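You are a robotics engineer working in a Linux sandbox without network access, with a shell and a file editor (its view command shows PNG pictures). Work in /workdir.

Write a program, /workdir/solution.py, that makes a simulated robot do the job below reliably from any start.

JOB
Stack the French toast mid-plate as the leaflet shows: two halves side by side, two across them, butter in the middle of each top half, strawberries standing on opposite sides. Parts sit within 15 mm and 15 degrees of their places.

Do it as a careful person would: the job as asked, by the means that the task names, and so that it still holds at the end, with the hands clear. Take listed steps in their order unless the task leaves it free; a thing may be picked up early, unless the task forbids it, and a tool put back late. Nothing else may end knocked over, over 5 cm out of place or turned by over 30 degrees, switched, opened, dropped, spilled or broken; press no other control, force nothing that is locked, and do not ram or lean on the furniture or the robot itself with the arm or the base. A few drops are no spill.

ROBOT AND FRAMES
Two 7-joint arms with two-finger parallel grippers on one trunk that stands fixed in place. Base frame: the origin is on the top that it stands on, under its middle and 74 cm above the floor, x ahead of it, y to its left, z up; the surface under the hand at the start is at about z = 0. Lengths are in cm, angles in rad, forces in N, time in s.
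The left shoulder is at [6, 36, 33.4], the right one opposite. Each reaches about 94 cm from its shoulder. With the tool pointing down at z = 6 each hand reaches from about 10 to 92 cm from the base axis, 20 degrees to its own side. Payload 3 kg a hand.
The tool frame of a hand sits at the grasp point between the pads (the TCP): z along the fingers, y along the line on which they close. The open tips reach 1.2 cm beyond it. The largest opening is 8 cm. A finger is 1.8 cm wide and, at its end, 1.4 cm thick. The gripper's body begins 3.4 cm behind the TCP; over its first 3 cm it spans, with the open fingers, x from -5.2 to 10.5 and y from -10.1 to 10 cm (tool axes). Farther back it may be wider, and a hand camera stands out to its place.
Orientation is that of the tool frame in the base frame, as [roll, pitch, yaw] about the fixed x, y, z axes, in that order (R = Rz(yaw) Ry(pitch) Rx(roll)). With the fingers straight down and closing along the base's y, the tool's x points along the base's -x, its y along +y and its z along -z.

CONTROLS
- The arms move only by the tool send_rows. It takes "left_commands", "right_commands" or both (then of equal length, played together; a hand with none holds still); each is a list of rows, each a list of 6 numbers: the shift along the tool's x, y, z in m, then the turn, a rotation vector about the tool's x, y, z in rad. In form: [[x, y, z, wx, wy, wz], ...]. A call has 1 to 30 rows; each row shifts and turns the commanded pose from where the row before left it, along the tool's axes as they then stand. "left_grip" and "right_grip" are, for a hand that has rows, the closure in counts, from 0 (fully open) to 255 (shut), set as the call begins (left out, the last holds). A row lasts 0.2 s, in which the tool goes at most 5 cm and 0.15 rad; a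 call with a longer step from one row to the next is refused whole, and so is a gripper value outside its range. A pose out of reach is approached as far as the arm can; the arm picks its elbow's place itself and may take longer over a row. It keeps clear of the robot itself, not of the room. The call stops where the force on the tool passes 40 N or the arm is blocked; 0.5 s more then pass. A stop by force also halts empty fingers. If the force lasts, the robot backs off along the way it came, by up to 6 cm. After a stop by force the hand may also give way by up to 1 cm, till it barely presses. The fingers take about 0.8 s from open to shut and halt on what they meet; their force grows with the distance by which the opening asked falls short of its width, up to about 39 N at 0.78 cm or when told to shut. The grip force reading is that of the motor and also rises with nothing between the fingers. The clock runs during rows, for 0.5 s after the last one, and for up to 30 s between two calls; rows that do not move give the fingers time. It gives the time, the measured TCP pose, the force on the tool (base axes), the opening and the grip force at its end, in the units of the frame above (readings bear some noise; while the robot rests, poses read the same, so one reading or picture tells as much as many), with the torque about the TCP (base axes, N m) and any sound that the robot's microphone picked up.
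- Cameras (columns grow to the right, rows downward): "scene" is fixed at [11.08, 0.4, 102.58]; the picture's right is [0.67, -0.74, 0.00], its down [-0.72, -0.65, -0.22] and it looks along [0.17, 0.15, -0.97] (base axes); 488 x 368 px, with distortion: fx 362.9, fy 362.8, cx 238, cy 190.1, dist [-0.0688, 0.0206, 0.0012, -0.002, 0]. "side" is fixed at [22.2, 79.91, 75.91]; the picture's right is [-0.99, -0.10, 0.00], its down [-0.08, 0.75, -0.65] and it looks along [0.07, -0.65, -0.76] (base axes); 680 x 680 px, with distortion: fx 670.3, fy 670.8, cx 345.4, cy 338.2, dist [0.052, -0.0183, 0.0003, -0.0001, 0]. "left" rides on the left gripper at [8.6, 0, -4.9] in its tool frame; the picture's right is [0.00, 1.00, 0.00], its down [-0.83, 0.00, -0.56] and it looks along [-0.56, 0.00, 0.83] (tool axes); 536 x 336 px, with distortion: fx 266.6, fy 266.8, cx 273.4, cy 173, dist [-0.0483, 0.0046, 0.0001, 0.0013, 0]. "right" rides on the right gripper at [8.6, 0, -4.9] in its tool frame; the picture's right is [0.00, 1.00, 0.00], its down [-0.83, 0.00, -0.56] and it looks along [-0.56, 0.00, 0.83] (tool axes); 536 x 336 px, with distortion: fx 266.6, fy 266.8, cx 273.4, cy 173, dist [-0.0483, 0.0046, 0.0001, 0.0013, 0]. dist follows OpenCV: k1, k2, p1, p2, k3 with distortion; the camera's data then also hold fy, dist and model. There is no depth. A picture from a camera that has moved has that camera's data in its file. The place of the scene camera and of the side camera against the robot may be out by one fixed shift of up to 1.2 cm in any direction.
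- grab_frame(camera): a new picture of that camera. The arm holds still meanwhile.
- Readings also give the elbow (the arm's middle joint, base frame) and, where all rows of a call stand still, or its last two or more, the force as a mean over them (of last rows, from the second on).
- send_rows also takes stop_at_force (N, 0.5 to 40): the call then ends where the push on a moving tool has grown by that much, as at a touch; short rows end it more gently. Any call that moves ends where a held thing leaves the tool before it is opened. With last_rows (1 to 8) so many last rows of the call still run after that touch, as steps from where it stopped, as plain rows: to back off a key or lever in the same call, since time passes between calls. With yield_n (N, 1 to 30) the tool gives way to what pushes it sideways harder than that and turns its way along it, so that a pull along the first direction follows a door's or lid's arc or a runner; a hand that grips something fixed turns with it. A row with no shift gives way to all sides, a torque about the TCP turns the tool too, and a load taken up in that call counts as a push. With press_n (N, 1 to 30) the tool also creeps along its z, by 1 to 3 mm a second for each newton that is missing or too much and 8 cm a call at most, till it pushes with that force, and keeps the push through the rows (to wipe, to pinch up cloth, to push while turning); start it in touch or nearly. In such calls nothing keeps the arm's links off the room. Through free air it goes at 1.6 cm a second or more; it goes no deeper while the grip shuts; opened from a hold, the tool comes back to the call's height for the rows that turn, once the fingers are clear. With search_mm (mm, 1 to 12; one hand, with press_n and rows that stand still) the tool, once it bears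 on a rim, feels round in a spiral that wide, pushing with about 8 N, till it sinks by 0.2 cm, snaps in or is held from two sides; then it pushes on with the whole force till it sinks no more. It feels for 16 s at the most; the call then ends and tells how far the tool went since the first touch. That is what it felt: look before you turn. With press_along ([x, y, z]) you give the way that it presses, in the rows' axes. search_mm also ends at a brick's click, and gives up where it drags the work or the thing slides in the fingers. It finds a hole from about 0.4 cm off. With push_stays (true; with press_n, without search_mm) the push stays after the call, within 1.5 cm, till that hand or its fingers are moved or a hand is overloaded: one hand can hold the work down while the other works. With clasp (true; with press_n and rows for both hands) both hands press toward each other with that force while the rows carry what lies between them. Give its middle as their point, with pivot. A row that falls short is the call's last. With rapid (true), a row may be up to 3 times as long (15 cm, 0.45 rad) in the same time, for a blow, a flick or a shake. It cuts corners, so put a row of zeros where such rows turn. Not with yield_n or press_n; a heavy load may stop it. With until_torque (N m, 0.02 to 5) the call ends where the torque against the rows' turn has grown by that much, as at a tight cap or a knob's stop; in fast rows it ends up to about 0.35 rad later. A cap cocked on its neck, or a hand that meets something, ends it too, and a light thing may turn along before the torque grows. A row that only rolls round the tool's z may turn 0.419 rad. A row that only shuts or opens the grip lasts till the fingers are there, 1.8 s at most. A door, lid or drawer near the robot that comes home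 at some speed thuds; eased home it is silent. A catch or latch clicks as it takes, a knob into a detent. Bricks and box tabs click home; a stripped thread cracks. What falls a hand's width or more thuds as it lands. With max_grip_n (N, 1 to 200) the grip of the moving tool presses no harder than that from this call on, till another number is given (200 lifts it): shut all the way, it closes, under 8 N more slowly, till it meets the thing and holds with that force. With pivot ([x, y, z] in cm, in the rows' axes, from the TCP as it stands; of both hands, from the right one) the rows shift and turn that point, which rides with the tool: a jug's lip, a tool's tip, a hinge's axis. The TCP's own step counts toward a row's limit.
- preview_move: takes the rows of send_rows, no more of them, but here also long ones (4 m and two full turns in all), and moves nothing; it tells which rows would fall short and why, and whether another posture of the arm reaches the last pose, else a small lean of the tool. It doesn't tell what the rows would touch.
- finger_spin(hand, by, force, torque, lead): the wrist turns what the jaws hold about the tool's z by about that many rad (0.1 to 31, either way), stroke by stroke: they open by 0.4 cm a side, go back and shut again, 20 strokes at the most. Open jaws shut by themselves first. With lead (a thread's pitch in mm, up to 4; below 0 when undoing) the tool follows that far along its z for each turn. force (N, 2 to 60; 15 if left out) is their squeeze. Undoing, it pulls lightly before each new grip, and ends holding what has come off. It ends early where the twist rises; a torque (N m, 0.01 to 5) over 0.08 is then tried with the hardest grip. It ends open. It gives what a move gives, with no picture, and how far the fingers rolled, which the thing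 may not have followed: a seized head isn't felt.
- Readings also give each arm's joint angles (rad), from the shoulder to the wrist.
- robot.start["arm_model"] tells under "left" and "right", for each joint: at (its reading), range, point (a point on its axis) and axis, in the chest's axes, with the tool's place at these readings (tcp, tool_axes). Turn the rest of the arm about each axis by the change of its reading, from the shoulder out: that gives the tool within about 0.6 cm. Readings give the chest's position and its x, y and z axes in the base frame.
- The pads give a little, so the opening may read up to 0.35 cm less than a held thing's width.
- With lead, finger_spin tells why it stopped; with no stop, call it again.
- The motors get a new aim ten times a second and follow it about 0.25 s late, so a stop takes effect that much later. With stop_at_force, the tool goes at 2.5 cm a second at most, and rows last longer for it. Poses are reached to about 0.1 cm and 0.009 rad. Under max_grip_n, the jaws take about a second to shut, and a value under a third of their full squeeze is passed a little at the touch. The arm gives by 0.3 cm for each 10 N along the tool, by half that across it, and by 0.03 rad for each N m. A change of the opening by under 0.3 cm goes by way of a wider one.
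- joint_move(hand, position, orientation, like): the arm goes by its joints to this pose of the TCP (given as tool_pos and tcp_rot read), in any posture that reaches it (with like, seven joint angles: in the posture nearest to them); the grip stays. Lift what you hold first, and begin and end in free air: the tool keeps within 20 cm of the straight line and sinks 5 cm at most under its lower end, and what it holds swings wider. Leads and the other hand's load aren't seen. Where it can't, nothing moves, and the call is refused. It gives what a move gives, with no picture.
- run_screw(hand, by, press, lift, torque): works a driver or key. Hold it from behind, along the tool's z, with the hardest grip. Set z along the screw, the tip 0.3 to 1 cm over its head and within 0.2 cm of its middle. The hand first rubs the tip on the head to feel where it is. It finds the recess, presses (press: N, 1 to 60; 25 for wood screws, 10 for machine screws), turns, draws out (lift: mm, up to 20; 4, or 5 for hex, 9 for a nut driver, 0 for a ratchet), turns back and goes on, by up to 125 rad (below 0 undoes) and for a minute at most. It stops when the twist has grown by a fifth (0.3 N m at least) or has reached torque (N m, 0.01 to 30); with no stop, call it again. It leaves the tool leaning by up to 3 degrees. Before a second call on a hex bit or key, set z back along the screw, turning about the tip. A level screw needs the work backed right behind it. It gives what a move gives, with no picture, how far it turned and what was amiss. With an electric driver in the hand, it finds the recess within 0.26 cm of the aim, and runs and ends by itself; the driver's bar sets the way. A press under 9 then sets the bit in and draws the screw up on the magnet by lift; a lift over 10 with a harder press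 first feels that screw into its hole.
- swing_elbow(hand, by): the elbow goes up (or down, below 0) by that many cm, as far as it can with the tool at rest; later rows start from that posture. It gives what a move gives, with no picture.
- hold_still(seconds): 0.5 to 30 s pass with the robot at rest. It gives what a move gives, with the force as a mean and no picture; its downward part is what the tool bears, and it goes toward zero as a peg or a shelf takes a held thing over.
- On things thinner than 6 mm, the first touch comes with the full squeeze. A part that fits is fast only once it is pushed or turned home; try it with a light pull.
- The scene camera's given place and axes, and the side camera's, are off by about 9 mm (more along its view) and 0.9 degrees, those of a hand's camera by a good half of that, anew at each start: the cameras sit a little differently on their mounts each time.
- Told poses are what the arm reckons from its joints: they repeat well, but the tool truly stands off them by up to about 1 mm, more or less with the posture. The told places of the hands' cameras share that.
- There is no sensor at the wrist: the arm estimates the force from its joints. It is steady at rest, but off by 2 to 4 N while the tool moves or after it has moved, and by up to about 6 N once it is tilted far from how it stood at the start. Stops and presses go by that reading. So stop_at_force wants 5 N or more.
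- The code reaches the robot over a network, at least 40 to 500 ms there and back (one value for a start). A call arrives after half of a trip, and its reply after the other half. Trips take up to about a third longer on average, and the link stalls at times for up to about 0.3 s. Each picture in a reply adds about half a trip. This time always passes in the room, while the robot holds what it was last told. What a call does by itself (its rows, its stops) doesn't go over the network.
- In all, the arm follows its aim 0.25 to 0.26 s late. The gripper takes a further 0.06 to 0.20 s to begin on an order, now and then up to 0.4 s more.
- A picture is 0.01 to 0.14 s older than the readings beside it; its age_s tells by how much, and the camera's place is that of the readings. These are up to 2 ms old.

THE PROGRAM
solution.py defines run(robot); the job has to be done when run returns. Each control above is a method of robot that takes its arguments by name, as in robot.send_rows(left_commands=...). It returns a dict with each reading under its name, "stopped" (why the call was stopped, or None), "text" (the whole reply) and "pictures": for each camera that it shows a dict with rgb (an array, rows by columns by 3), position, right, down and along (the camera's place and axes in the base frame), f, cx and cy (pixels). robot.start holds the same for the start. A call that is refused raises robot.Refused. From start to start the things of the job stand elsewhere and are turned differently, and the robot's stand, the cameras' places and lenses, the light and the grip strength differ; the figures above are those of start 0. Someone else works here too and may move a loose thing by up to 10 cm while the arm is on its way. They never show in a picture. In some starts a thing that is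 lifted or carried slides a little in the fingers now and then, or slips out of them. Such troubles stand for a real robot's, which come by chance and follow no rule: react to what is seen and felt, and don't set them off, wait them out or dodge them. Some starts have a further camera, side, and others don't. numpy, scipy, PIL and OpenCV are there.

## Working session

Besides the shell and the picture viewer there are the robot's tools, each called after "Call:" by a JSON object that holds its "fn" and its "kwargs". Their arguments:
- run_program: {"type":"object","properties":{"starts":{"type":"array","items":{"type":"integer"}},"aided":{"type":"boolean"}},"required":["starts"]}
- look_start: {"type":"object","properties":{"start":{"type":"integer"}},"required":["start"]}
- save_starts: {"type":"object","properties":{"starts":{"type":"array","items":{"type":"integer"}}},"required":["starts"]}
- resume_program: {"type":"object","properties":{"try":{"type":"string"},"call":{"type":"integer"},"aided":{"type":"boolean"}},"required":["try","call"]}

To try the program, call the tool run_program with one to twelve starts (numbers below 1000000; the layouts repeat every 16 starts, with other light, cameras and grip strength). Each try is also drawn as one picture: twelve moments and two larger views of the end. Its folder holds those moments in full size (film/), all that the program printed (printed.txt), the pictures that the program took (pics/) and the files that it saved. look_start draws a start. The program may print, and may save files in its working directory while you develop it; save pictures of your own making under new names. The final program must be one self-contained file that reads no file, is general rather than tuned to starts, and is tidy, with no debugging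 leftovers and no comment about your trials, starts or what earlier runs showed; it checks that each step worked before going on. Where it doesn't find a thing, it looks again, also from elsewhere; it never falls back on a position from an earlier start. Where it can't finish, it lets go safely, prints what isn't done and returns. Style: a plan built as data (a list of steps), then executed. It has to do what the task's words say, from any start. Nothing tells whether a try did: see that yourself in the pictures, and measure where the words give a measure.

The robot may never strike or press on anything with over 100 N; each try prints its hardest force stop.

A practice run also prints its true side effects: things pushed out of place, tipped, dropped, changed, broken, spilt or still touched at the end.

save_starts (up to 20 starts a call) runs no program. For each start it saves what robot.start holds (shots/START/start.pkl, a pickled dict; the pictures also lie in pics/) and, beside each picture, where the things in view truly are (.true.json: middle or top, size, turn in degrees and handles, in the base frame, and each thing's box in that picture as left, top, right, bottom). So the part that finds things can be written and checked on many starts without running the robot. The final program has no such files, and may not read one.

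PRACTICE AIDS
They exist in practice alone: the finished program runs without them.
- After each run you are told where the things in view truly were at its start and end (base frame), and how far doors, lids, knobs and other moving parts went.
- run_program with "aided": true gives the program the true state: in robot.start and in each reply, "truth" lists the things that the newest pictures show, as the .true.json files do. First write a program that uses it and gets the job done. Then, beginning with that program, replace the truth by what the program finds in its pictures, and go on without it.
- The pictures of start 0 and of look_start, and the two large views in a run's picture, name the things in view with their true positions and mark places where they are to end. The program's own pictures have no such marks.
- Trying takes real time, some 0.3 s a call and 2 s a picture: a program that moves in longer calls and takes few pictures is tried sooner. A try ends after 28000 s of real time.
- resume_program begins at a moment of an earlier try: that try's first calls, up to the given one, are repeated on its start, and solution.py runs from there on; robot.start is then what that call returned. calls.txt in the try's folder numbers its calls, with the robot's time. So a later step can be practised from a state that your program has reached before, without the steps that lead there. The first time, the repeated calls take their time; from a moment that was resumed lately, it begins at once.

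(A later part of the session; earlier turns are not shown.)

View /workdir/t.png

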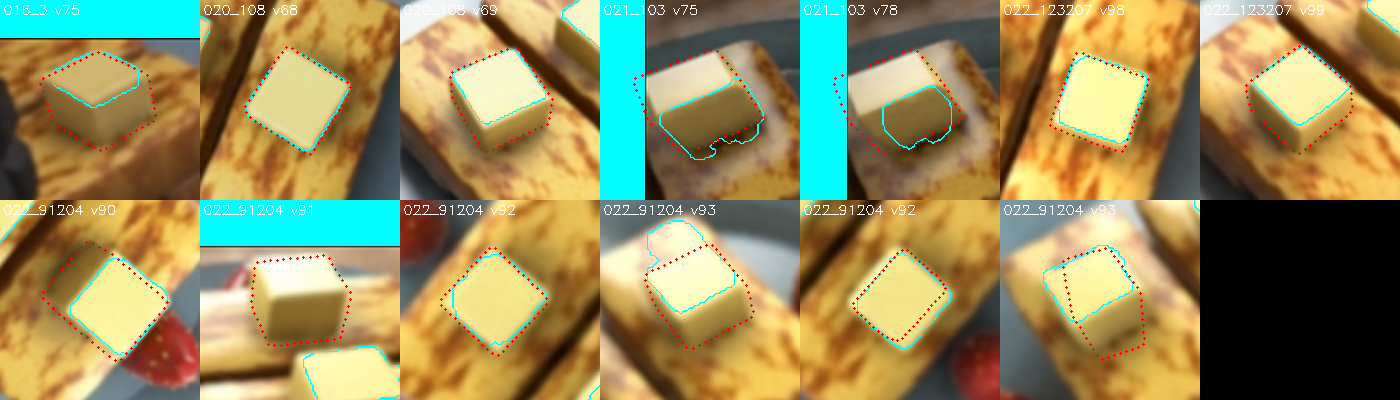

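```bash
cd /workdir && wc -l src/* && cat src/p1* src/p3*
```

```text
  109 src/p1_basics.py
  142 src/p2_arm.py
  144 src/p3_things.py
  399 src/p4_vision.py
  404 src/p5_plan.py
  125 src/p6_motion.py
  386 src/p7_job.py
 1709 total
"""Stack French toast on the plate as the leaflet shows.

Lengths are in cm and poses in the robot's base frame. The hand cameras find the things, a small planner chooses
hand, grasp and path for each move, and each part is looked at again once it has been set down.
"""
from collections import Counter
from collections.abc import Callable
from contextlib import suppress
from dataclasses import dataclass, field, replace
from itertools import chain, islice

import cv2
import numpy as np
from scipy import ndimage
from scipy.spatial.transform import Rotation

HANDS = ("left", "right")
X, Y, UP = np.eye(3)


# ---------------------------------------------------------------- geometry

def unit(v):
    return v / np.maximum(np.linalg.norm(v, axis=-1, keepdims=True), 1e-9)


def dot(a, b):
    return (a * b).sum(-1)


def apply(R, v):
    return (R @ v[..., None])[..., 0]


def inverse(R):
    return np.swapaxes(R, -1, -2)


def spin(axis, angle):
    """Rotation matrices about one unit axis by any array of angles (rad)."""
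    k = np.cross(np.eye(3), axis)
    angle = np.asarray(angle, float)[..., None, None]
    return np.eye(3) + np.sin(angle) * k + (1 - np.cos(angle)) * (k @ k)


def turn(axis, degrees):
    return spin(axis, np.radians(degrees))


def from_vector(v):
    return Rotation.from_rotvec(np.array(v, float)).as_matrix()


def to_vector(R):
    return Rotation.from_matrix(R).as_rotvec()


def turn_size(R):
    return np.arccos(np.clip((np.trace(R, axis1=-2, axis2=-1) - 1) / 2, -1, 1))


def between(a, b):
    """The shortest rotation that takes direction a to direction b."""
    axis = np.cross(a, b)
    return spin(unit(axis) if np.linalg.norm(axis) > 1e-8 else X, np.arctan2(np.linalg.norm(axis), a @ b))


def tool_turn(yaw, lean=0.0):
    """Fingers down, turned by yaw and leant about the closing line (above 0 lifts the camera), in degrees."""
    return turn(UP, yaw) @ np.diag([-1.0, 1.0, -1.0]) @ turn(Y, lean)


def lattice(*axes):
    return np.stack(np.meshgrid(*axes, indexing="ij"), -1).reshape(-1, len(axes)).astype(float)


def rings(profile, count):
    """Points of a body of revolution from its (radius, height) pairs."""
    angles = np.linspace(0, 2 * np.pi, count, endpoint=False)
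    return np.array([(r * np.cos(a), r * np.sin(a), z) for r, z in profile for a in angles])


def rounded_box(size, radius):
    directions = unit(lattice([0, 1], [0, 1], [0, 1])[1:])
    corner = np.array(size) / 2 - radius + radius * directions
    return (lattice([-1, 1], [-1, 1], [-1, 1])[:, None] * corner).reshape(-1, 3)


def box_distance(points, centre, R, half):
    d = np.abs((points - centre) @ R) - half
    return np.linalg.norm(np.maximum(d, 0), axis=-1) + np.minimum(d.max(-1), 0)


def column_distance(points, centre, radius, low, high):
    out = np.hypot(points[..., 0] - centre[0], points[..., 1] - centre[1]) - radius
    over = np.maximum(points[..., 2] - high, low - points[..., 2])
    return np.hypot(np.maximum(out, 0), np.maximum(over, 0)) + np.minimum(np.maximum(out, over), 0)


def dish_distance(points, centre, profile):
    """Signed distance to the upper surface of a round dish with this (radius, height) profile."""
    rz = np.stack([np.hypot(points[..., 0] - centre[0], points[..., 1] - centre[1]), points[..., 2]], -1)
    nearest = np.inf
    for a, b in zip(profile, profile[1:]):
        share = np.clip((rz - a) @ (b - a) / ((b - a) @ (b - a)), 0, 1)
        nearest = np.minimum(nearest, np.linalg.norm(rz - a - share[..., None] * (b - a), axis=-1))
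    return np.where(rz[..., 1] < np.interp(rz[..., 0], *profile.T, right=-np.inf), -nearest, nearest)


# ---------------------------------------------------------------- the things and the room they take

WORK_AREA = np.array([(7.0, -72.0), (49.0, 68.0)])
LEAFLET_FOOT = 52.0
CLOTH_HEIGHT = 3.0


@dataclass(frozen=True, eq=False)
class Kind:
    name: str
    count: int
    size: np.ndarray
    shape: np.ndarray           # points about its middle whose hull is the thing
    symmetry: float             # degrees about its upright axis after which it looks the same; 0 if it is round
    tilts: tuple = (0,)         # degrees of tilt at which it rests on a level floor
    props: tuple = ()           # and about which when propped on an edge
    profile: np.ndarray = None  # (radius, height) of the upper side of a dish


def block(name, count, size, corner, *turns):
    return Kind(name, count, np.array(size), rounded_box(size, corner), *turns)


def dish(name, profile):
    radius, height = np.max(profile, 0)
    shape = rings([(radius, height / 2 - 0.3), (0.7 * radius, -height / 2)], 72)
    return Kind(name, 1, np.array([2 * radius, 2 * radius, height]), shape, 0, profile=np.array(profile))


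PLATE = dish("plate", [(0, 0.5), (9.8, 0.5), (11.6, 2.1), (12.79, 2.1), (12.8, 0)])
PAN = dish("pan", [(0, 0.5), (11.6, 0.5), (14.0, 4.3), (15.19, 4.3), (15.2, 0)])
BOARD = block("board", 1, (14.0, 18.0, 1.2), 0.05, 180)
TOAST = block("toast half", 4, (9.9, 4.9, 2.2), 0.45, 180)
BUTTER = block("butter", 2, (2.6, 2.6, 1.6), 0.15, 90, (0, 90), (35,))
BERRY_PROFILE = [(1.1, -1.8), (1.42, -1.5), (1.58, -1.1), (1.59, -0.6), (1.48, 0), (1.05, 1.05), (0.7, 1.5), (0.35, 1.8)]
BERRY = Kind("strawberry", 2, np.array([3.2, 3.2, 3.6]), rings(BERRY_PROFILE, 20), 0, (0, 108))
GROUND = (PLATE, PAN, BOARD)
PARTS = (TOAST, BUTTER, BERRY)


@dataclass(eq=False)
class Thing:
    kind: Kind
    p: np.ndarray
    R: np.ndarray
    doubt: float = 0.0                         # how ill it matches its views
    views: list = field(default_factory=list)  # those that show it as it lies now

    @property
    def tilt(self):
        return np.degrees(np.arccos(np.clip(self.R[2, 2], -1, 1)))

    @property
    def yaw(self):
        return np.degrees(np.arctan2(self.R[1, 0], self.R[0, 0]))

    @property
    def upright(self):
        return self.tilt < 8 or self.kind is not BERRY and self.tilt > 172

    @property
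    def bottom(self):
        return self.points()[:, 2].min()

    def at_rest(self):
        """The nearest orientation in which it would lie on a level floor."""
        axis = self.R[:, 2]
        if self.kind is BERRY:
            tilt = np.radians(min(self.kind.tilts, key=lambda tilt: abs(tilt - self.tilt)))
            return between(axis, np.sin(tilt) * unit(axis * [1, 1, 0] + 1e-6 * X) + np.cos(tilt) * UP) @ self.R
        axis = max(self.R.T if 90 in self.kind.tilts else [axis], key=lambda v: abs(v[2]))
        return between(axis * np.sign(axis[2]), UP) @ self.R

    def points(self):
        return self.p + self.kind.shape @ self.R.T

    def distance(self, points):
        if self.kind.profile is not None:
            return dish_distance(points, self.p, self.kind.profile)
        if self.kind is not BERRY:
            return box_distance(points, self.p, self.R, self.kind.size / 2)
        ends = [np.linalg.norm(points - self.p - z * self.R[:, 2], axis=-1) - r for z, r in ((-0.65, 1.65), (0.6, 1.25))]
        return np.minimum(*ends)


@dataclass
class Scene:
    """What is known of the table."""
    bases: list
    things: list = field(default_factory=list)
    clutter: np.ndarray = field(default_factory=lambda: np.full((1, 1), 99.0))  # distance to cloths and such, by cm
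    balks: list = field(default_factory=list)                                    # (arm, pose) that the robot declined
    working: Arm = None                                                          # the arm that is over the table

    def all(self, *kinds):
        return [thing for thing in self.things if thing.kind in kinds]

    def without(self, thing):
        return replace(self, things=[other for other in self.things if other is not thing])

    def has_room(self, thing):
        """Whether a thing could be there without being deep inside another."""
        return all(other.distance(thing.p + 0.6 * thing.kind.shape @ thing.R.T).min() > -0.3 for other in self.things)

    def props(self, part):
        """Whether something reaches up under a part, so that it could lie aslant."""
        inner = part.p + (lattice(*[np.linspace(-0.5, 0.5, 7)] * 3) * part.kind.size) @ part.R.T
        raised = inner[inner[:, 2] > part.bottom + 0.5]
        return any(other.distance(raised).min() < 0.25 and other.distance(raised - 0.5 * UP).min() < -0.1
                   for other in self.things)

    def floors(self, p, reach=1.2):
        """Heights of what could bear a part over this point, from the lowest up."""
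        heights = [0.0]
        for thing in self.all(*GROUND, TOAST):
            if thing.kind.profile is not None:
                heights[0] = max(heights[0], np.interp(np.linalg.norm((p - thing.p)[:2]), *thing.kind.profile.T))
            elif thing.distance(np.append(p[:2], thing.p[2])) < reach:
                heights.append(thing.p[2] + thing.kind.size[2] / 2)
        return sorted(heights)

    def clutter_distance(self, points):
        cell = np.clip(np.round(points[..., :2] - WORK_AREA[0]).astype(int), 0, np.array(self.clutter.shape) - 1)
        return self.clutter[cell[..., 0], cell[..., 1]]

    def clearances(self, points):
        """Signed distances of points to the table, the robot's stand, the leaflet, cloths and each thing, in rows."""
        x, z = points[..., 0], points[..., 2]
        stand = [box_distance(points, np.array([-1.0, 0, 5]), np.eye(3), np.array([7.0, 3, 5])),
                 column_distance(points, (0, 0), 5.0, -1, 6), column_distance(points, (-1, 0), 3.0, -1, 150)]
        for base in self.bases:
            stand += [column_distance(points, base, 6.3, -1, 40), column_distance(points, base, 12.0, 26, 41),
                      column_distance(points, base, 9.1, -1, 13.5), column_distance(points, base - [2.5, 0], 10.0, -1, 2.5)]
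        cloths = np.maximum(np.maximum(self.clutter_distance(points), z - CLOTH_HEIGHT), 0) + 0.45
        rows = [z, np.min(stand, 0) - 1.0, 0.85 * (LEAFLET_FOOT + 0.5 * np.minimum(z, 26) - x), cloths]
        return np.array(rows + [thing.distance(points) for thing in self.things])

    def link_clearance(self, arm, q):
        """Least room between the arm's links and the things, for each posture; the robot itself minds its stand."""
        rows = self.clearances(arm.link_balls(q)) - LINK_RADII
        rows[1] += 3.0
        return rows.min((0, 2))
```

```bash
cd /workdir && cat src/p4*
```

```text
# ---------------------------------------------------------------- seeing

PLATE_TINT = np.array([-0.17, -0.10])
FINGER_SHADOW = np.vstack([FINGER, lattice([-1.5, 1.5], [0.0, 3.5], [-3.5])])
CLIPPED = np.log(250)  # from here on a colour channel is overexposed
OUTLINE_POINTS = 48
SIGHT_STEPS = np.array([0.5, 1.0, 1.7, 2.6, 3.8, 5.5])[:, None, None]


@dataclass
class Camera:
    """How a hand camera differs from its data: shift and turn on its mount (own axes), and colour cast."""
    mount: np.ndarray = field(default_factory=lambda: np.zeros(6))
    tint: np.ndarray = field(default_factory=lambda: np.zeros(2))


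def disc(radius):
    return cv2.getStructuringElement(cv2.MORPH_ELLIPSE, (2 * radius + 1, 2 * radius + 1))


class View:
    """One picture of a hand camera, without its lens distortion."""

    def __init__(self, picture, camera, pose, gap):
        self.focal, self.centre = np.array([picture["f"], picture["fy"]]), np.array([picture["cx"], picture["cy"]])
        matrix = np.vstack([np.column_stack([np.diag(self.focal), self.centre]), UP])
        self.shape = picture["rgb"].shape[:2]
        lens = cv2.initUndistortRectifyMap(matrix, np.array(picture["dist"], float), None, matrix, self.shape[::-1],
                                           cv2.CV_32FC1)
        rgb = cv2.remap(np.asarray(picture["rgb"], np.float32), *lens, cv2.INTER_LINEAR, borderMode=cv2.BORDER_REPLICATE)
        self.log = np.log(cv2.GaussianBlur(rgb, (0, 0), 0.8) + 6)
        self.told = np.array(picture["position"]), np.array([picture[axis] for axis in ("right", "down", "along")]).T
        self.fingers = [pose[0] + ((FINGER_SHADOW + gap / 2 * Y) * [1, side, 1]) @ pose[1].T for side in (1, -1)]
        self.camera, self.tint = camera, None
        self.on_plate = self.in_pan = self.on_stack = np.zeros(self.shape, bool)
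        self.stack_scale = 0.0
        self.refresh()

    def refresh(self):
        """Takes over what is now known of the camera."""
        p, R = self.told
        self.p, self.R = p + R @ self.camera.mount[:3], R @ from_vector(self.camera.mount[3:])
        if self.tint is not self.camera.tint:
            self.tint, self.edge_maps = self.camera.tint, {}
        self.blocked = self.cover(self.fingers, 5)

    def note_backgrounds(self, scene):
        """Notes where the plate, the pan and the stack are, for parts can be told from them even in glare or shade."""
        self.on_plate, self.in_pan = (self.cover([dish.p + 0.92 * kind.shape for dish in scene.all(kind)], 0) > 0
                                      for kind in (PLATE, PAN))
        for plate in scene.all(PLATE):
            stack = [half.points() for half in scene.all(TOAST) if np.linalg.norm(half.p - plate.p) < 8]
            self.on_stack = self.cover([np.vstack([points, points + 1.7 * UP]) for points in stack], 2) > 0
            self.stack_scale = self.focal[0] / max(self.project(plate.p + 5 * UP)[1], 12)  # pixels to the cm
        self.edge_maps = {kind: edges for kind, edges in self.edge_maps.items() if kind not in (TOAST, BUTTER)}

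    def project(self, points):
        local = (points - self.p) @ self.R
        return local[..., :2] / np.maximum(local[..., 2:], 0.5) * self.focal + self.centre, local[..., 2]

    def rays(self, pixels):
        return np.insert((pixels - self.centre) / self.focal, 2, 1, axis=-1) @ self.R.T

    def at_height(self, pixel, z):
        ray = self.rays(pixel)
        return self.p + ray * (z - self.p[2]) / min(ray[2], -0.05)

    def cover(self, hulls, margin):
        """The pixels that these convex bodies take up."""
        mask = np.zeros(self.shape, np.uint8)
        for points in hulls:
            cv2.fillConvexPoly(mask, cv2.convexHull(np.round(self.project(points)[0]).astype(np.int32)), 1)
        return cv2.dilate(mask, disc(margin))

    def sample(self, image, pixels, outside):
        return ndimage.map_coordinates(image, np.moveaxis(pixels, -1, 0)[::-1], order=1, cval=outside, output=float)

    def shows(self, points):
        pixels, depth = self.project(points)
        return (self.sample(self.blocked, pixels, 1) < 0.5) & (depth > 2)

    def chroma(self):
        """Logarithms of red over green and of green over blue."""
        return np.moveaxis(self.log[..., :2] - self.log[..., 1:] - self.tint, -1, 0)

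    def wood(self):
        red, green = self.chroma()
        return (np.abs(green - 1.15 * red) < 0.12) & (red > 0.12) & (red < 0.45)

    def mask(self, kind):
        """The pixels of this kind's colour."""
        red, green = self.chroma()
        warm, yellow, shade = red + green, green - 1.2 * red, self.shade()
        if kind is PLATE:
            return (red < 0.03) & (warm < 0.05) & (green < 0.1) & (yellow > -0.02) & (shade > -0.7)
        if kind is PAN:
            return (shade < -0.55) & (warm < 0.6) | (yellow > 0.2) & (ndimage.minimum_filter(shade, 25) < -0.5)
        if kind is BOARD:
            return ndimage.median_filter(green - 1.15 * red + 0.1 * shade, 5) < -0.11
        berry = red - 0.5 * green > 0.46
        if kind is BERRY:
            return berry
        pale = (np.abs(red - 0.05) < 0.15) & (green < 0.58 + 0.3 * np.minimum(red - 0.1, 0))
        unblurred = shade > ndimage.maximum_filter(shade, 3) - 0.3
        if kind is BUTTER:
            glaring = self.on_stack & (self.log[..., 0] > CLIPPED)
            sure = pale & (yellow > 0.17) & (shade > -0.4) & ~glaring
            plain = widened(sure, (yellow > 0.16) & (red > -0.1) & ~glaring, 0.35) & unblurred
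            return plain & ~self.on_stack | self.butter_on_stack(plain)
        golden = (yellow > 0.2) & (green > 0.5) & ~pale
        sure = (golden | (warm > 1.1) & ~berry) & (ndimage.uniform_filter(1.0 * golden, 15) > 0.06)
        maybe = (warm + 0.2 * shade > 0.52) & ~berry
        return (widened(sure, maybe, 0.5) | self.in_pan & maybe | self.on_plate & (warm > 0.35) & ~berry) & unblurred

    def butter_on_stack(self, plain):
        """Glaring toast has the colour of butter, but not in such broad, even patches that are lighter than the rest."""
        if not self.on_stack.any():
            return self.on_stack
        (red, green), blue = self.chroma(), self.log[..., 2]
        even = (np.hypot(*np.gradient(blue)) < 0.03) & (blue > np.median(blue[self.on_stack]) + 0.2)
        tops = broad(even & (red < 0.17) & (green > 0.02) & (green < 0.56), max(0.6 * self.stack_scale - 2, 3))
        return self.on_stack & (broad(plain, 0.7 * self.stack_scale) | (cv2.dilate(tops.astype(np.uint8), disc(2)) > 0))

    def shade(self):
        """Logarithm of the brightness against that of the table."""
        level, wood = self.log.mean(-1), self.wood()
        return level - np.percentile(level[wood] if wood.mean() > 0.02 else level, 65)

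    def edges(self, kind):
        """Signed distance in pixels to the edge of the patches of this kind's colour, below 0 inside them."""
        if kind not in self.edge_maps:
            mask = cv2.morphologyEx((self.mask(kind) & (self.blocked == 0)).astype(np.uint8), cv2.MORPH_CLOSE, disc(1))
            mask = cv2.morphologyEx(fill_holes(mask, 0.012 if kind in PARTS else 1), cv2.MORPH_OPEN, disc(2))
            inside, outside = (cv2.distanceTransform(m, cv2.DIST_L2, cv2.DIST_MASK_PRECISE) for m in (mask, 1 - mask))
            self.edge_maps[kind] = np.clip(np.where(mask, 0.5 - inside, outside - 0.5), -400, 400)
        return self.edge_maps[kind]

    def outline(self, thing):
        """Evenly spread points where the lines of sight graze the thing, and the outward normals there."""
        points = thing.points()
        pixels = self.project(points)[0]
        ring = cv2.convexHull(pixels.astype(np.float32), returnPoints=False)[:, 0]
        a, b = points[ring], points[np.roll(ring, -1)]
        lengths = np.linalg.norm(pixels[np.roll(ring, -1)] - pixels[ring], axis=1) + 1e-9
        ends = np.cumsum(lengths)
        along = (np.arange(OUTLINE_POINTS) + 0.5) / OUTLINE_POINTS * ends[-1]
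        side = np.searchsorted(ends, along)
        grazed = b[side] + ((ends[side] - along) / lengths[side])[:, None] * (a - b)[side]
        normals = unit(np.cross(a - self.p, b - self.p))[side]
        return grazed, normals * np.sign(dot(normals, grazed - thing.p))[:, None]

    def misses(self, thing, grazed):
        """How far each point of an outline lies outside the patch of its colour, and how far it well might."""
        pixels, depth = self.project(grazed)
        miss, pixel = self.sample(self.edges(thing.kind), pixels, 0), depth / self.focal[0]
        if thing.kind is BUTTER and thing.bottom > 2.4:  # on toast, its sides may take the toast's colour
            rim = grazed * [1, 1, 0] + thing.points()[:, 2].max() * UP
            rim_miss = self.sample(self.edges(BUTTER), self.project(rim)[0], 0)
            miss = np.where(np.abs(rim_miss) < np.abs(miss), rim_miss, miss)
        return miss * pixel, pixel + 0.015 * thing.kind.size[1]


def widened(sure, maybe, share):
    """The sure pixels, and those patches of the others of which at least this share is sure."""
    count, labels = cv2.connectedComponents((sure | maybe).astype(np.uint8), connectivity=4)
    shares = np.bincount(labels[sure], minlength=count) / np.maximum(np.bincount(labels.ravel(), minlength=count), 1)
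    return sure | (shares > share)[labels]


def broad(mask, radius):
    """Those patches of a mask in which a disc of this radius has room."""
    cores = cv2.morphologyEx(mask.astype(np.uint8), cv2.MORPH_OPEN, disc(round(radius)))
    return mask & (cv2.dilate(cores, disc(round(radius / 2))) > 0)


def fill_holes(mask, share):
    """Fills the holes of a mask that are smaller than this share of the picture."""
    _, labels, stats, _ = cv2.connectedComponentsWithStats(1 - mask, connectivity=4)
    small = stats[:, cv2.CC_STAT_AREA] < share * mask.size
    small[np.concatenate([labels[0], labels[-1], labels[:, 0], labels[:, -1]])] = False
    return mask | small[labels].astype(np.uint8)


def stiffness(shifts, degrees, axes=np.eye(3)):
    """How firmly a pose is known, from its spread along and about the given axes."""
    both = np.kron(np.eye(2), axes)
    return both @ np.diag(np.concatenate([shifts, np.radians(degrees)]) ** -2.0) @ both.T


RESTING = stiffness([30, 30, 0.1], [0.3, 0.3, 200])
LOOSE = stiffness([30, 30, 0.4], [60, 60, 200])
UNMOVED = stiffness([0.3, 0.3, 0.2], [2, 2, 4])
UNSEEN, BELIEVED, UNUSUAL, UNLIKELY = 0.55, 0.5, 0.03, 0.15  # degrees of doubt
ODD, DENIED = 0.22, 0.4                                     # degrees of surprise


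class Matcher:
    """Finds the poses at which the outlines of things match the patches of their colour in some views."""

    def __init__(self, views, scene, kind):
        self.views, self.scene, self.kind = views, scene, kind
        self.twins = [view.cover([twin.points() for twin in scene.all(kind)], 2) for view in views]

    def evidence(self, thing, careful):
        """Misses of the outline's visible points in units of their play, their slopes by the pose, and the rest's count."""
        misses, slopes, unseen = [np.zeros(0)], [np.zeros((0, 6))], 0
        near = [other for other in self.scene.things if careful and other.distance(thing.points()).min() < 4]
        for view, twins in zip(self.views, self.twins):
            grazed, normals = view.outline(thing)
            seen = view.shows(grazed)
            if seen.mean() < 0.25:
                continue
            seen &= view.sample(twins, view.project(grazed)[0], 0) < 0.5
            for other in near:
                seen &= other.distance(grazed + SIGHT_STEPS * unit(view.p - grazed)).min(0) > 0
            miss, play = view.misses(thing, grazed)
            misses.append((miss / play)[seen])
            slopes.append((np.hstack([normals, np.cross(grazed - thing.p, normals)]) / play[:, None])[seen])
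            unseen += (~seen).sum()
        return np.concatenate(misses), np.concatenate(slopes), unseen

    def fit(self, thing, firmness, softness, careful=False, anchor=None):
        """Moves a thing onto its patches, held to the anchor, or else to a floor at its tilt."""
        thing = replace(thing, views=self.views)
        for soft in softness:
            misses, slopes, _ = self.evidence(thing, careful)
            weights = 0.3 / (1 + (misses / soft) ** 2)
            strain = self.strain(thing, anchor)
            damping = np.diag([0.5, 0.5, 0.5, 4, 4, 4])
            step = -np.linalg.solve(slopes.T * weights @ slopes + firmness + damping,
                                    slopes.T * weights @ misses + firmness @ strain)
            thing.p, thing.R = thing.p + step[:3], from_vector(step[3:]) @ thing.R
        misses, _, unseen = self.evidence(thing, careful)
        strain = self.strain(thing, anchor)
        costs = np.minimum(np.abs(misses) / 2.5, 1).sum() + UNSEEN * (unseen + 1) + 0.3 * strain @ firmness @ strain
        thing.doubt = costs / (len(misses) + unseen + 1)
        return thing

    def strain(self, thing, anchor):
        if anchor:
            return np.concatenate([thing.p - anchor.p, to_vector(thing.R @ anchor.R.T)])
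        gaps = thing.bottom - np.array(self.scene.floors(thing.p) if thing.kind in PARTS else [0.0])
        return np.concatenate([UP * gaps[np.abs(gaps).argmin()], to_vector(thing.R @ thing.at_rest().T)])

    def surprise(self, thing):
        """How far the views speak against a thing being where it was: by its outline, or by a shift."""
        nearby = self.fit(thing, UNMOVED, (3, 2, 1), True, thing)
        misses, _, unseen = self.evidence(nearby, True)
        if len(misses) <= unseen:
            return 0.0
        return max(np.mean(np.abs(misses) > 2.5), 0.7 * np.linalg.norm(nearby.p - thing.p))

    def best(self, guesses):
        """The best match from some rough poses: lying level as a rule, or else propped on something."""
        level = [guess for guess in guesses if turn_size(guess.R @ guess.at_rest().T) < 0.05]
        fits = [self.settled(self.polish(level, RESTING))] if level else []
        if self.kind in PARTS:
            propped = self.polish([guess for guess in guesses if guess not in level] + fits, LOOSE)
            fits.append(replace(propped, doubt=1.15 * propped.doubt + (UNUSUAL if self.scene.props(propped) else UNLIKELY)))
        return min(fits, key=lambda thing: thing.doubt)

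    def settled(self, thing):
        thing.R = thing.at_rest()
        thing.p = thing.p - self.strain(thing, None)[:3]
        return thing

    def polish(self, guesses, firmness):
        rough = sorted((self.fit(guess, firmness, (12, 8, 5, 3, 2)) for guess in guesses), key=lambda thing: thing.doubt)
        fine = (self.fit(thing, firmness, (3, 2, 1.5, 1, 1, 1, 1), careful=True) for thing in rough[:3])
        return min(fine, key=lambda thing: thing.doubt)

    def guesses(self, p):
        """Rough poses of all likely turns about a point."""
        kind = self.kind
        turns = [turn(UP, yaw) for yaw in range(0, kind.symmetry or 1, 30)]
        turns += [turn(UP, yaw) @ turn(X, tilt) for tilt in kind.tilts[1:] + kind.props for yaw in range(0, 360, 45)]
        slack = (kind.size[0] - kind.size[1]) / 2
        return [Thing(kind, p + shift * R[:, 0], R) for R in turns for shift in ({-slack, 0, slack} if slack > 0 else [0])]

    def seeds(self):
        """Points at the middles of patches that are about as wide as this kind and that nothing known explains."""
        found = []
        for view in self.views:
            known = self.scene.all(*{self.kind, BUTTER} if self.kind is TOAST else [self.kind])
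            spare = (view.edges(self.kind) < 0) & (view.cover([thing.points() for thing in known], 3) == 0)
            depth = cv2.distanceTransform(np.pad(spare, 1).astype(np.uint8), cv2.DIST_L2, 5)[1:-1, 1:-1]
            while depth.max() > 3:
                row, column = np.unravel_index(depth.argmax(), depth.shape)
                pixel, radius = np.array([column, row]), depth[row, column]
                cv2.circle(depth, (int(column), int(row)), int(2.2 * radius) + 2, 0, -1)
                for p in self.landings(view, pixel):
                    width = 2 * radius * view.project(p)[1] / view.focal[0] / self.kind.size[:2].min()
                    if 0.4 < width < 1.7 and (WORK_AREA[0] < p[:2]).all() and (p[:2] < WORK_AREA[1]).all():
                        found.append((abs(width - 1.1), p))
        return [p for _, p in sorted(found, key=lambda item: item[0])]

    def landings(self, view, pixel):
        """Where a thing seen at this pixel may rest."""
        half = self.kind.size[2] / 2
        if self.kind in GROUND:
            return [view.at_height(pixel, half)]
        levels = {round(z, 1) for height in (1, 3.5, 6) for z in self.scene.floors(view.at_height(pixel, height))}
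        places = [view.at_height(pixel, z + half) for z in levels]
        return [p for p in places if abs(self.scene.floors(p)[-1] + half - p[2]) < 1.3] or [view.at_height(pixel, half)]

    def discover(self):
        """The best match among the patches that nothing known explains, or None."""
        tried, best = [], None
        for p in self.seeds():
            if len(tried) < 6 and all(np.linalg.norm(p - other) > 0.4 * self.kind.size[1] for other in tried):
                tried.append(p)
                thing = self.best(self.guesses(p))
                if thing.doubt < (best.doubt if best else BELIEVED) and self.scene.has_room(thing):
                    best = thing
                if best and best.doubt < 0.6 * BELIEVED:
                    break
        return best


def in_sight(thing, view):
    return view.shows(view.outline(thing)[0]).mean() > (0.8 if thing.kind in PARTS else 0.45)


def update(scene, views, focus=(), kinds=GROUND + PARTS):
    """Brings the scene up to date: refits things in focus or out of place, drops the gone and finds the missing."""
    for kind in kinds:
        for view in views if kind is TOAST else []:
            view.note_backgrounds(scene)
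        for thing in scene.all(kind):
            showing = [view for view in views if in_sight(thing, view)]
            close = [view for view in showing if np.linalg.norm(view.p - thing.p) < 27 + kind.size[0]]
            if thing in focus and showing:
                refit(scene, thing, views, True)
            elif Matcher(close, scene.without(thing), kind).surprise(thing) > DENIED:
                refit(scene, thing, views, all(view.sample(view.edges(kind), view.project(thing.p[None])[0], 0) > 0
                                               for view in showing))
        known = len(scene.all(kind))
        while len(scene.all(kind)) < kind.count and (thing := Matcher(views, scene, kind).discover()):
            scene.things.append(thing)
        for thing in scene.all(kind)[known:] if kind.count > 1 else []:
            refit(scene, thing, views, True)


def refit(scene, thing, views, may_be_gone):
    """Matches a known thing anew, together with its earlier views where they agree."""
    rest = scene.without(thing)
    matcher = Matcher(views, rest, thing.kind)
    guesses = [replace(thing, R=thing.at_rest()), thing, *matcher.guesses(thing.p)]
    better = matcher.best(guesses)
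    earlier = [view for view in thing.views if view not in views and in_sight(thing, view)]
    if earlier:
        joint = Matcher(views + earlier[:3], rest, thing.kind).best([better, *guesses])
        if matcher.fit(joint, UNMOVED, (1,), True, joint).doubt < better.doubt + 0.08:
            better = replace(joint, doubt=min(joint.doubt, better.doubt))
    if better.doubt >= BELIEVED and thing.kind in GROUND:
        better = matcher.discover() or thing
    if better.doubt < BELIEVED:
        vars(thing).update(vars(better))
    elif may_be_gone:
        scene.things.remove(thing)


def map_clutter(scene, views):
    """Notes where the views show something other than the bare table or a known thing."""
    low, high = WORK_AREA
    cells = lattice(np.arange(low[0], high[0]), np.arange(low[1], high[1]), [0])
    votes = np.zeros(len(cells))
    for view in views:
        pixels = view.project(cells)[0]
        open_to_view = view.shows(cells) & (view.sample(view.cover([t.points() for t in scene.things], 3), pixels, 1) == 0)
        votes += open_to_view * (1 - 2 * view.sample(1.0 * (view.wood() & (view.shade() > -1.0)), pixels, 0))
    cluttered = ndimage.binary_opening(votes.reshape((high - low).astype(int)) > 0.5, np.ones((2, 2)))
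    scene.clutter = ndimage.distance_transform_edt(~cluttered) - 0.5


def calibrate(camera, views, plate):
    """Sets a camera's mount and colour cast so that its views agree on the plate, and moves the plate there."""
    inner = plate.p + lattice(np.arange(-7, 8), np.arange(-7, 8), [0])
    colours = [[view.sample(layer, view.project(inner)[0], 0)[view.shows(inner)] for layer in view.chroma()]
               for view in views]
    camera.tint = camera.tint + np.median(np.hstack(colours), 1) - PLATE_TINT
    spread = np.array([0.35] * 3 + [np.radians(0.4)] * 3 + [2.0, 2.0, 0.5])
    state, origin = np.concatenate([camera.mount, np.zeros(3)]), plate.p
    for soft in (5, 3, 2, 1, 0.7, 0.5, 0.5):
        normal, pull = np.diag(spread ** -2.0), state / spread ** 2
        for view in views:
            view.refresh()
            grazed, normals = view.outline(plate)
            pixels, depth = view.project(grazed)
            per_cm = view.focal[0] / depth[:, None]
            miss = view.sample(view.edges(PLATE), pixels, 0) + state[8]
            slopes = np.hstack([-normals @ view.R * per_cm, -np.cross(grazed - view.p, normals) @ view.R * per_cm,
                                normals[:, :2] * per_cm, np.ones_like(per_cm)])
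            weights = view.shows(grazed) / (1 + (miss / soft) ** 2)
            normal, pull = normal + slopes.T * weights @ slopes, pull + slopes.T * weights @ miss
        state = state - np.linalg.solve(normal, pull)
        camera.mount, plate.p = state[:6], origin + [*state[6:8], 0]
```

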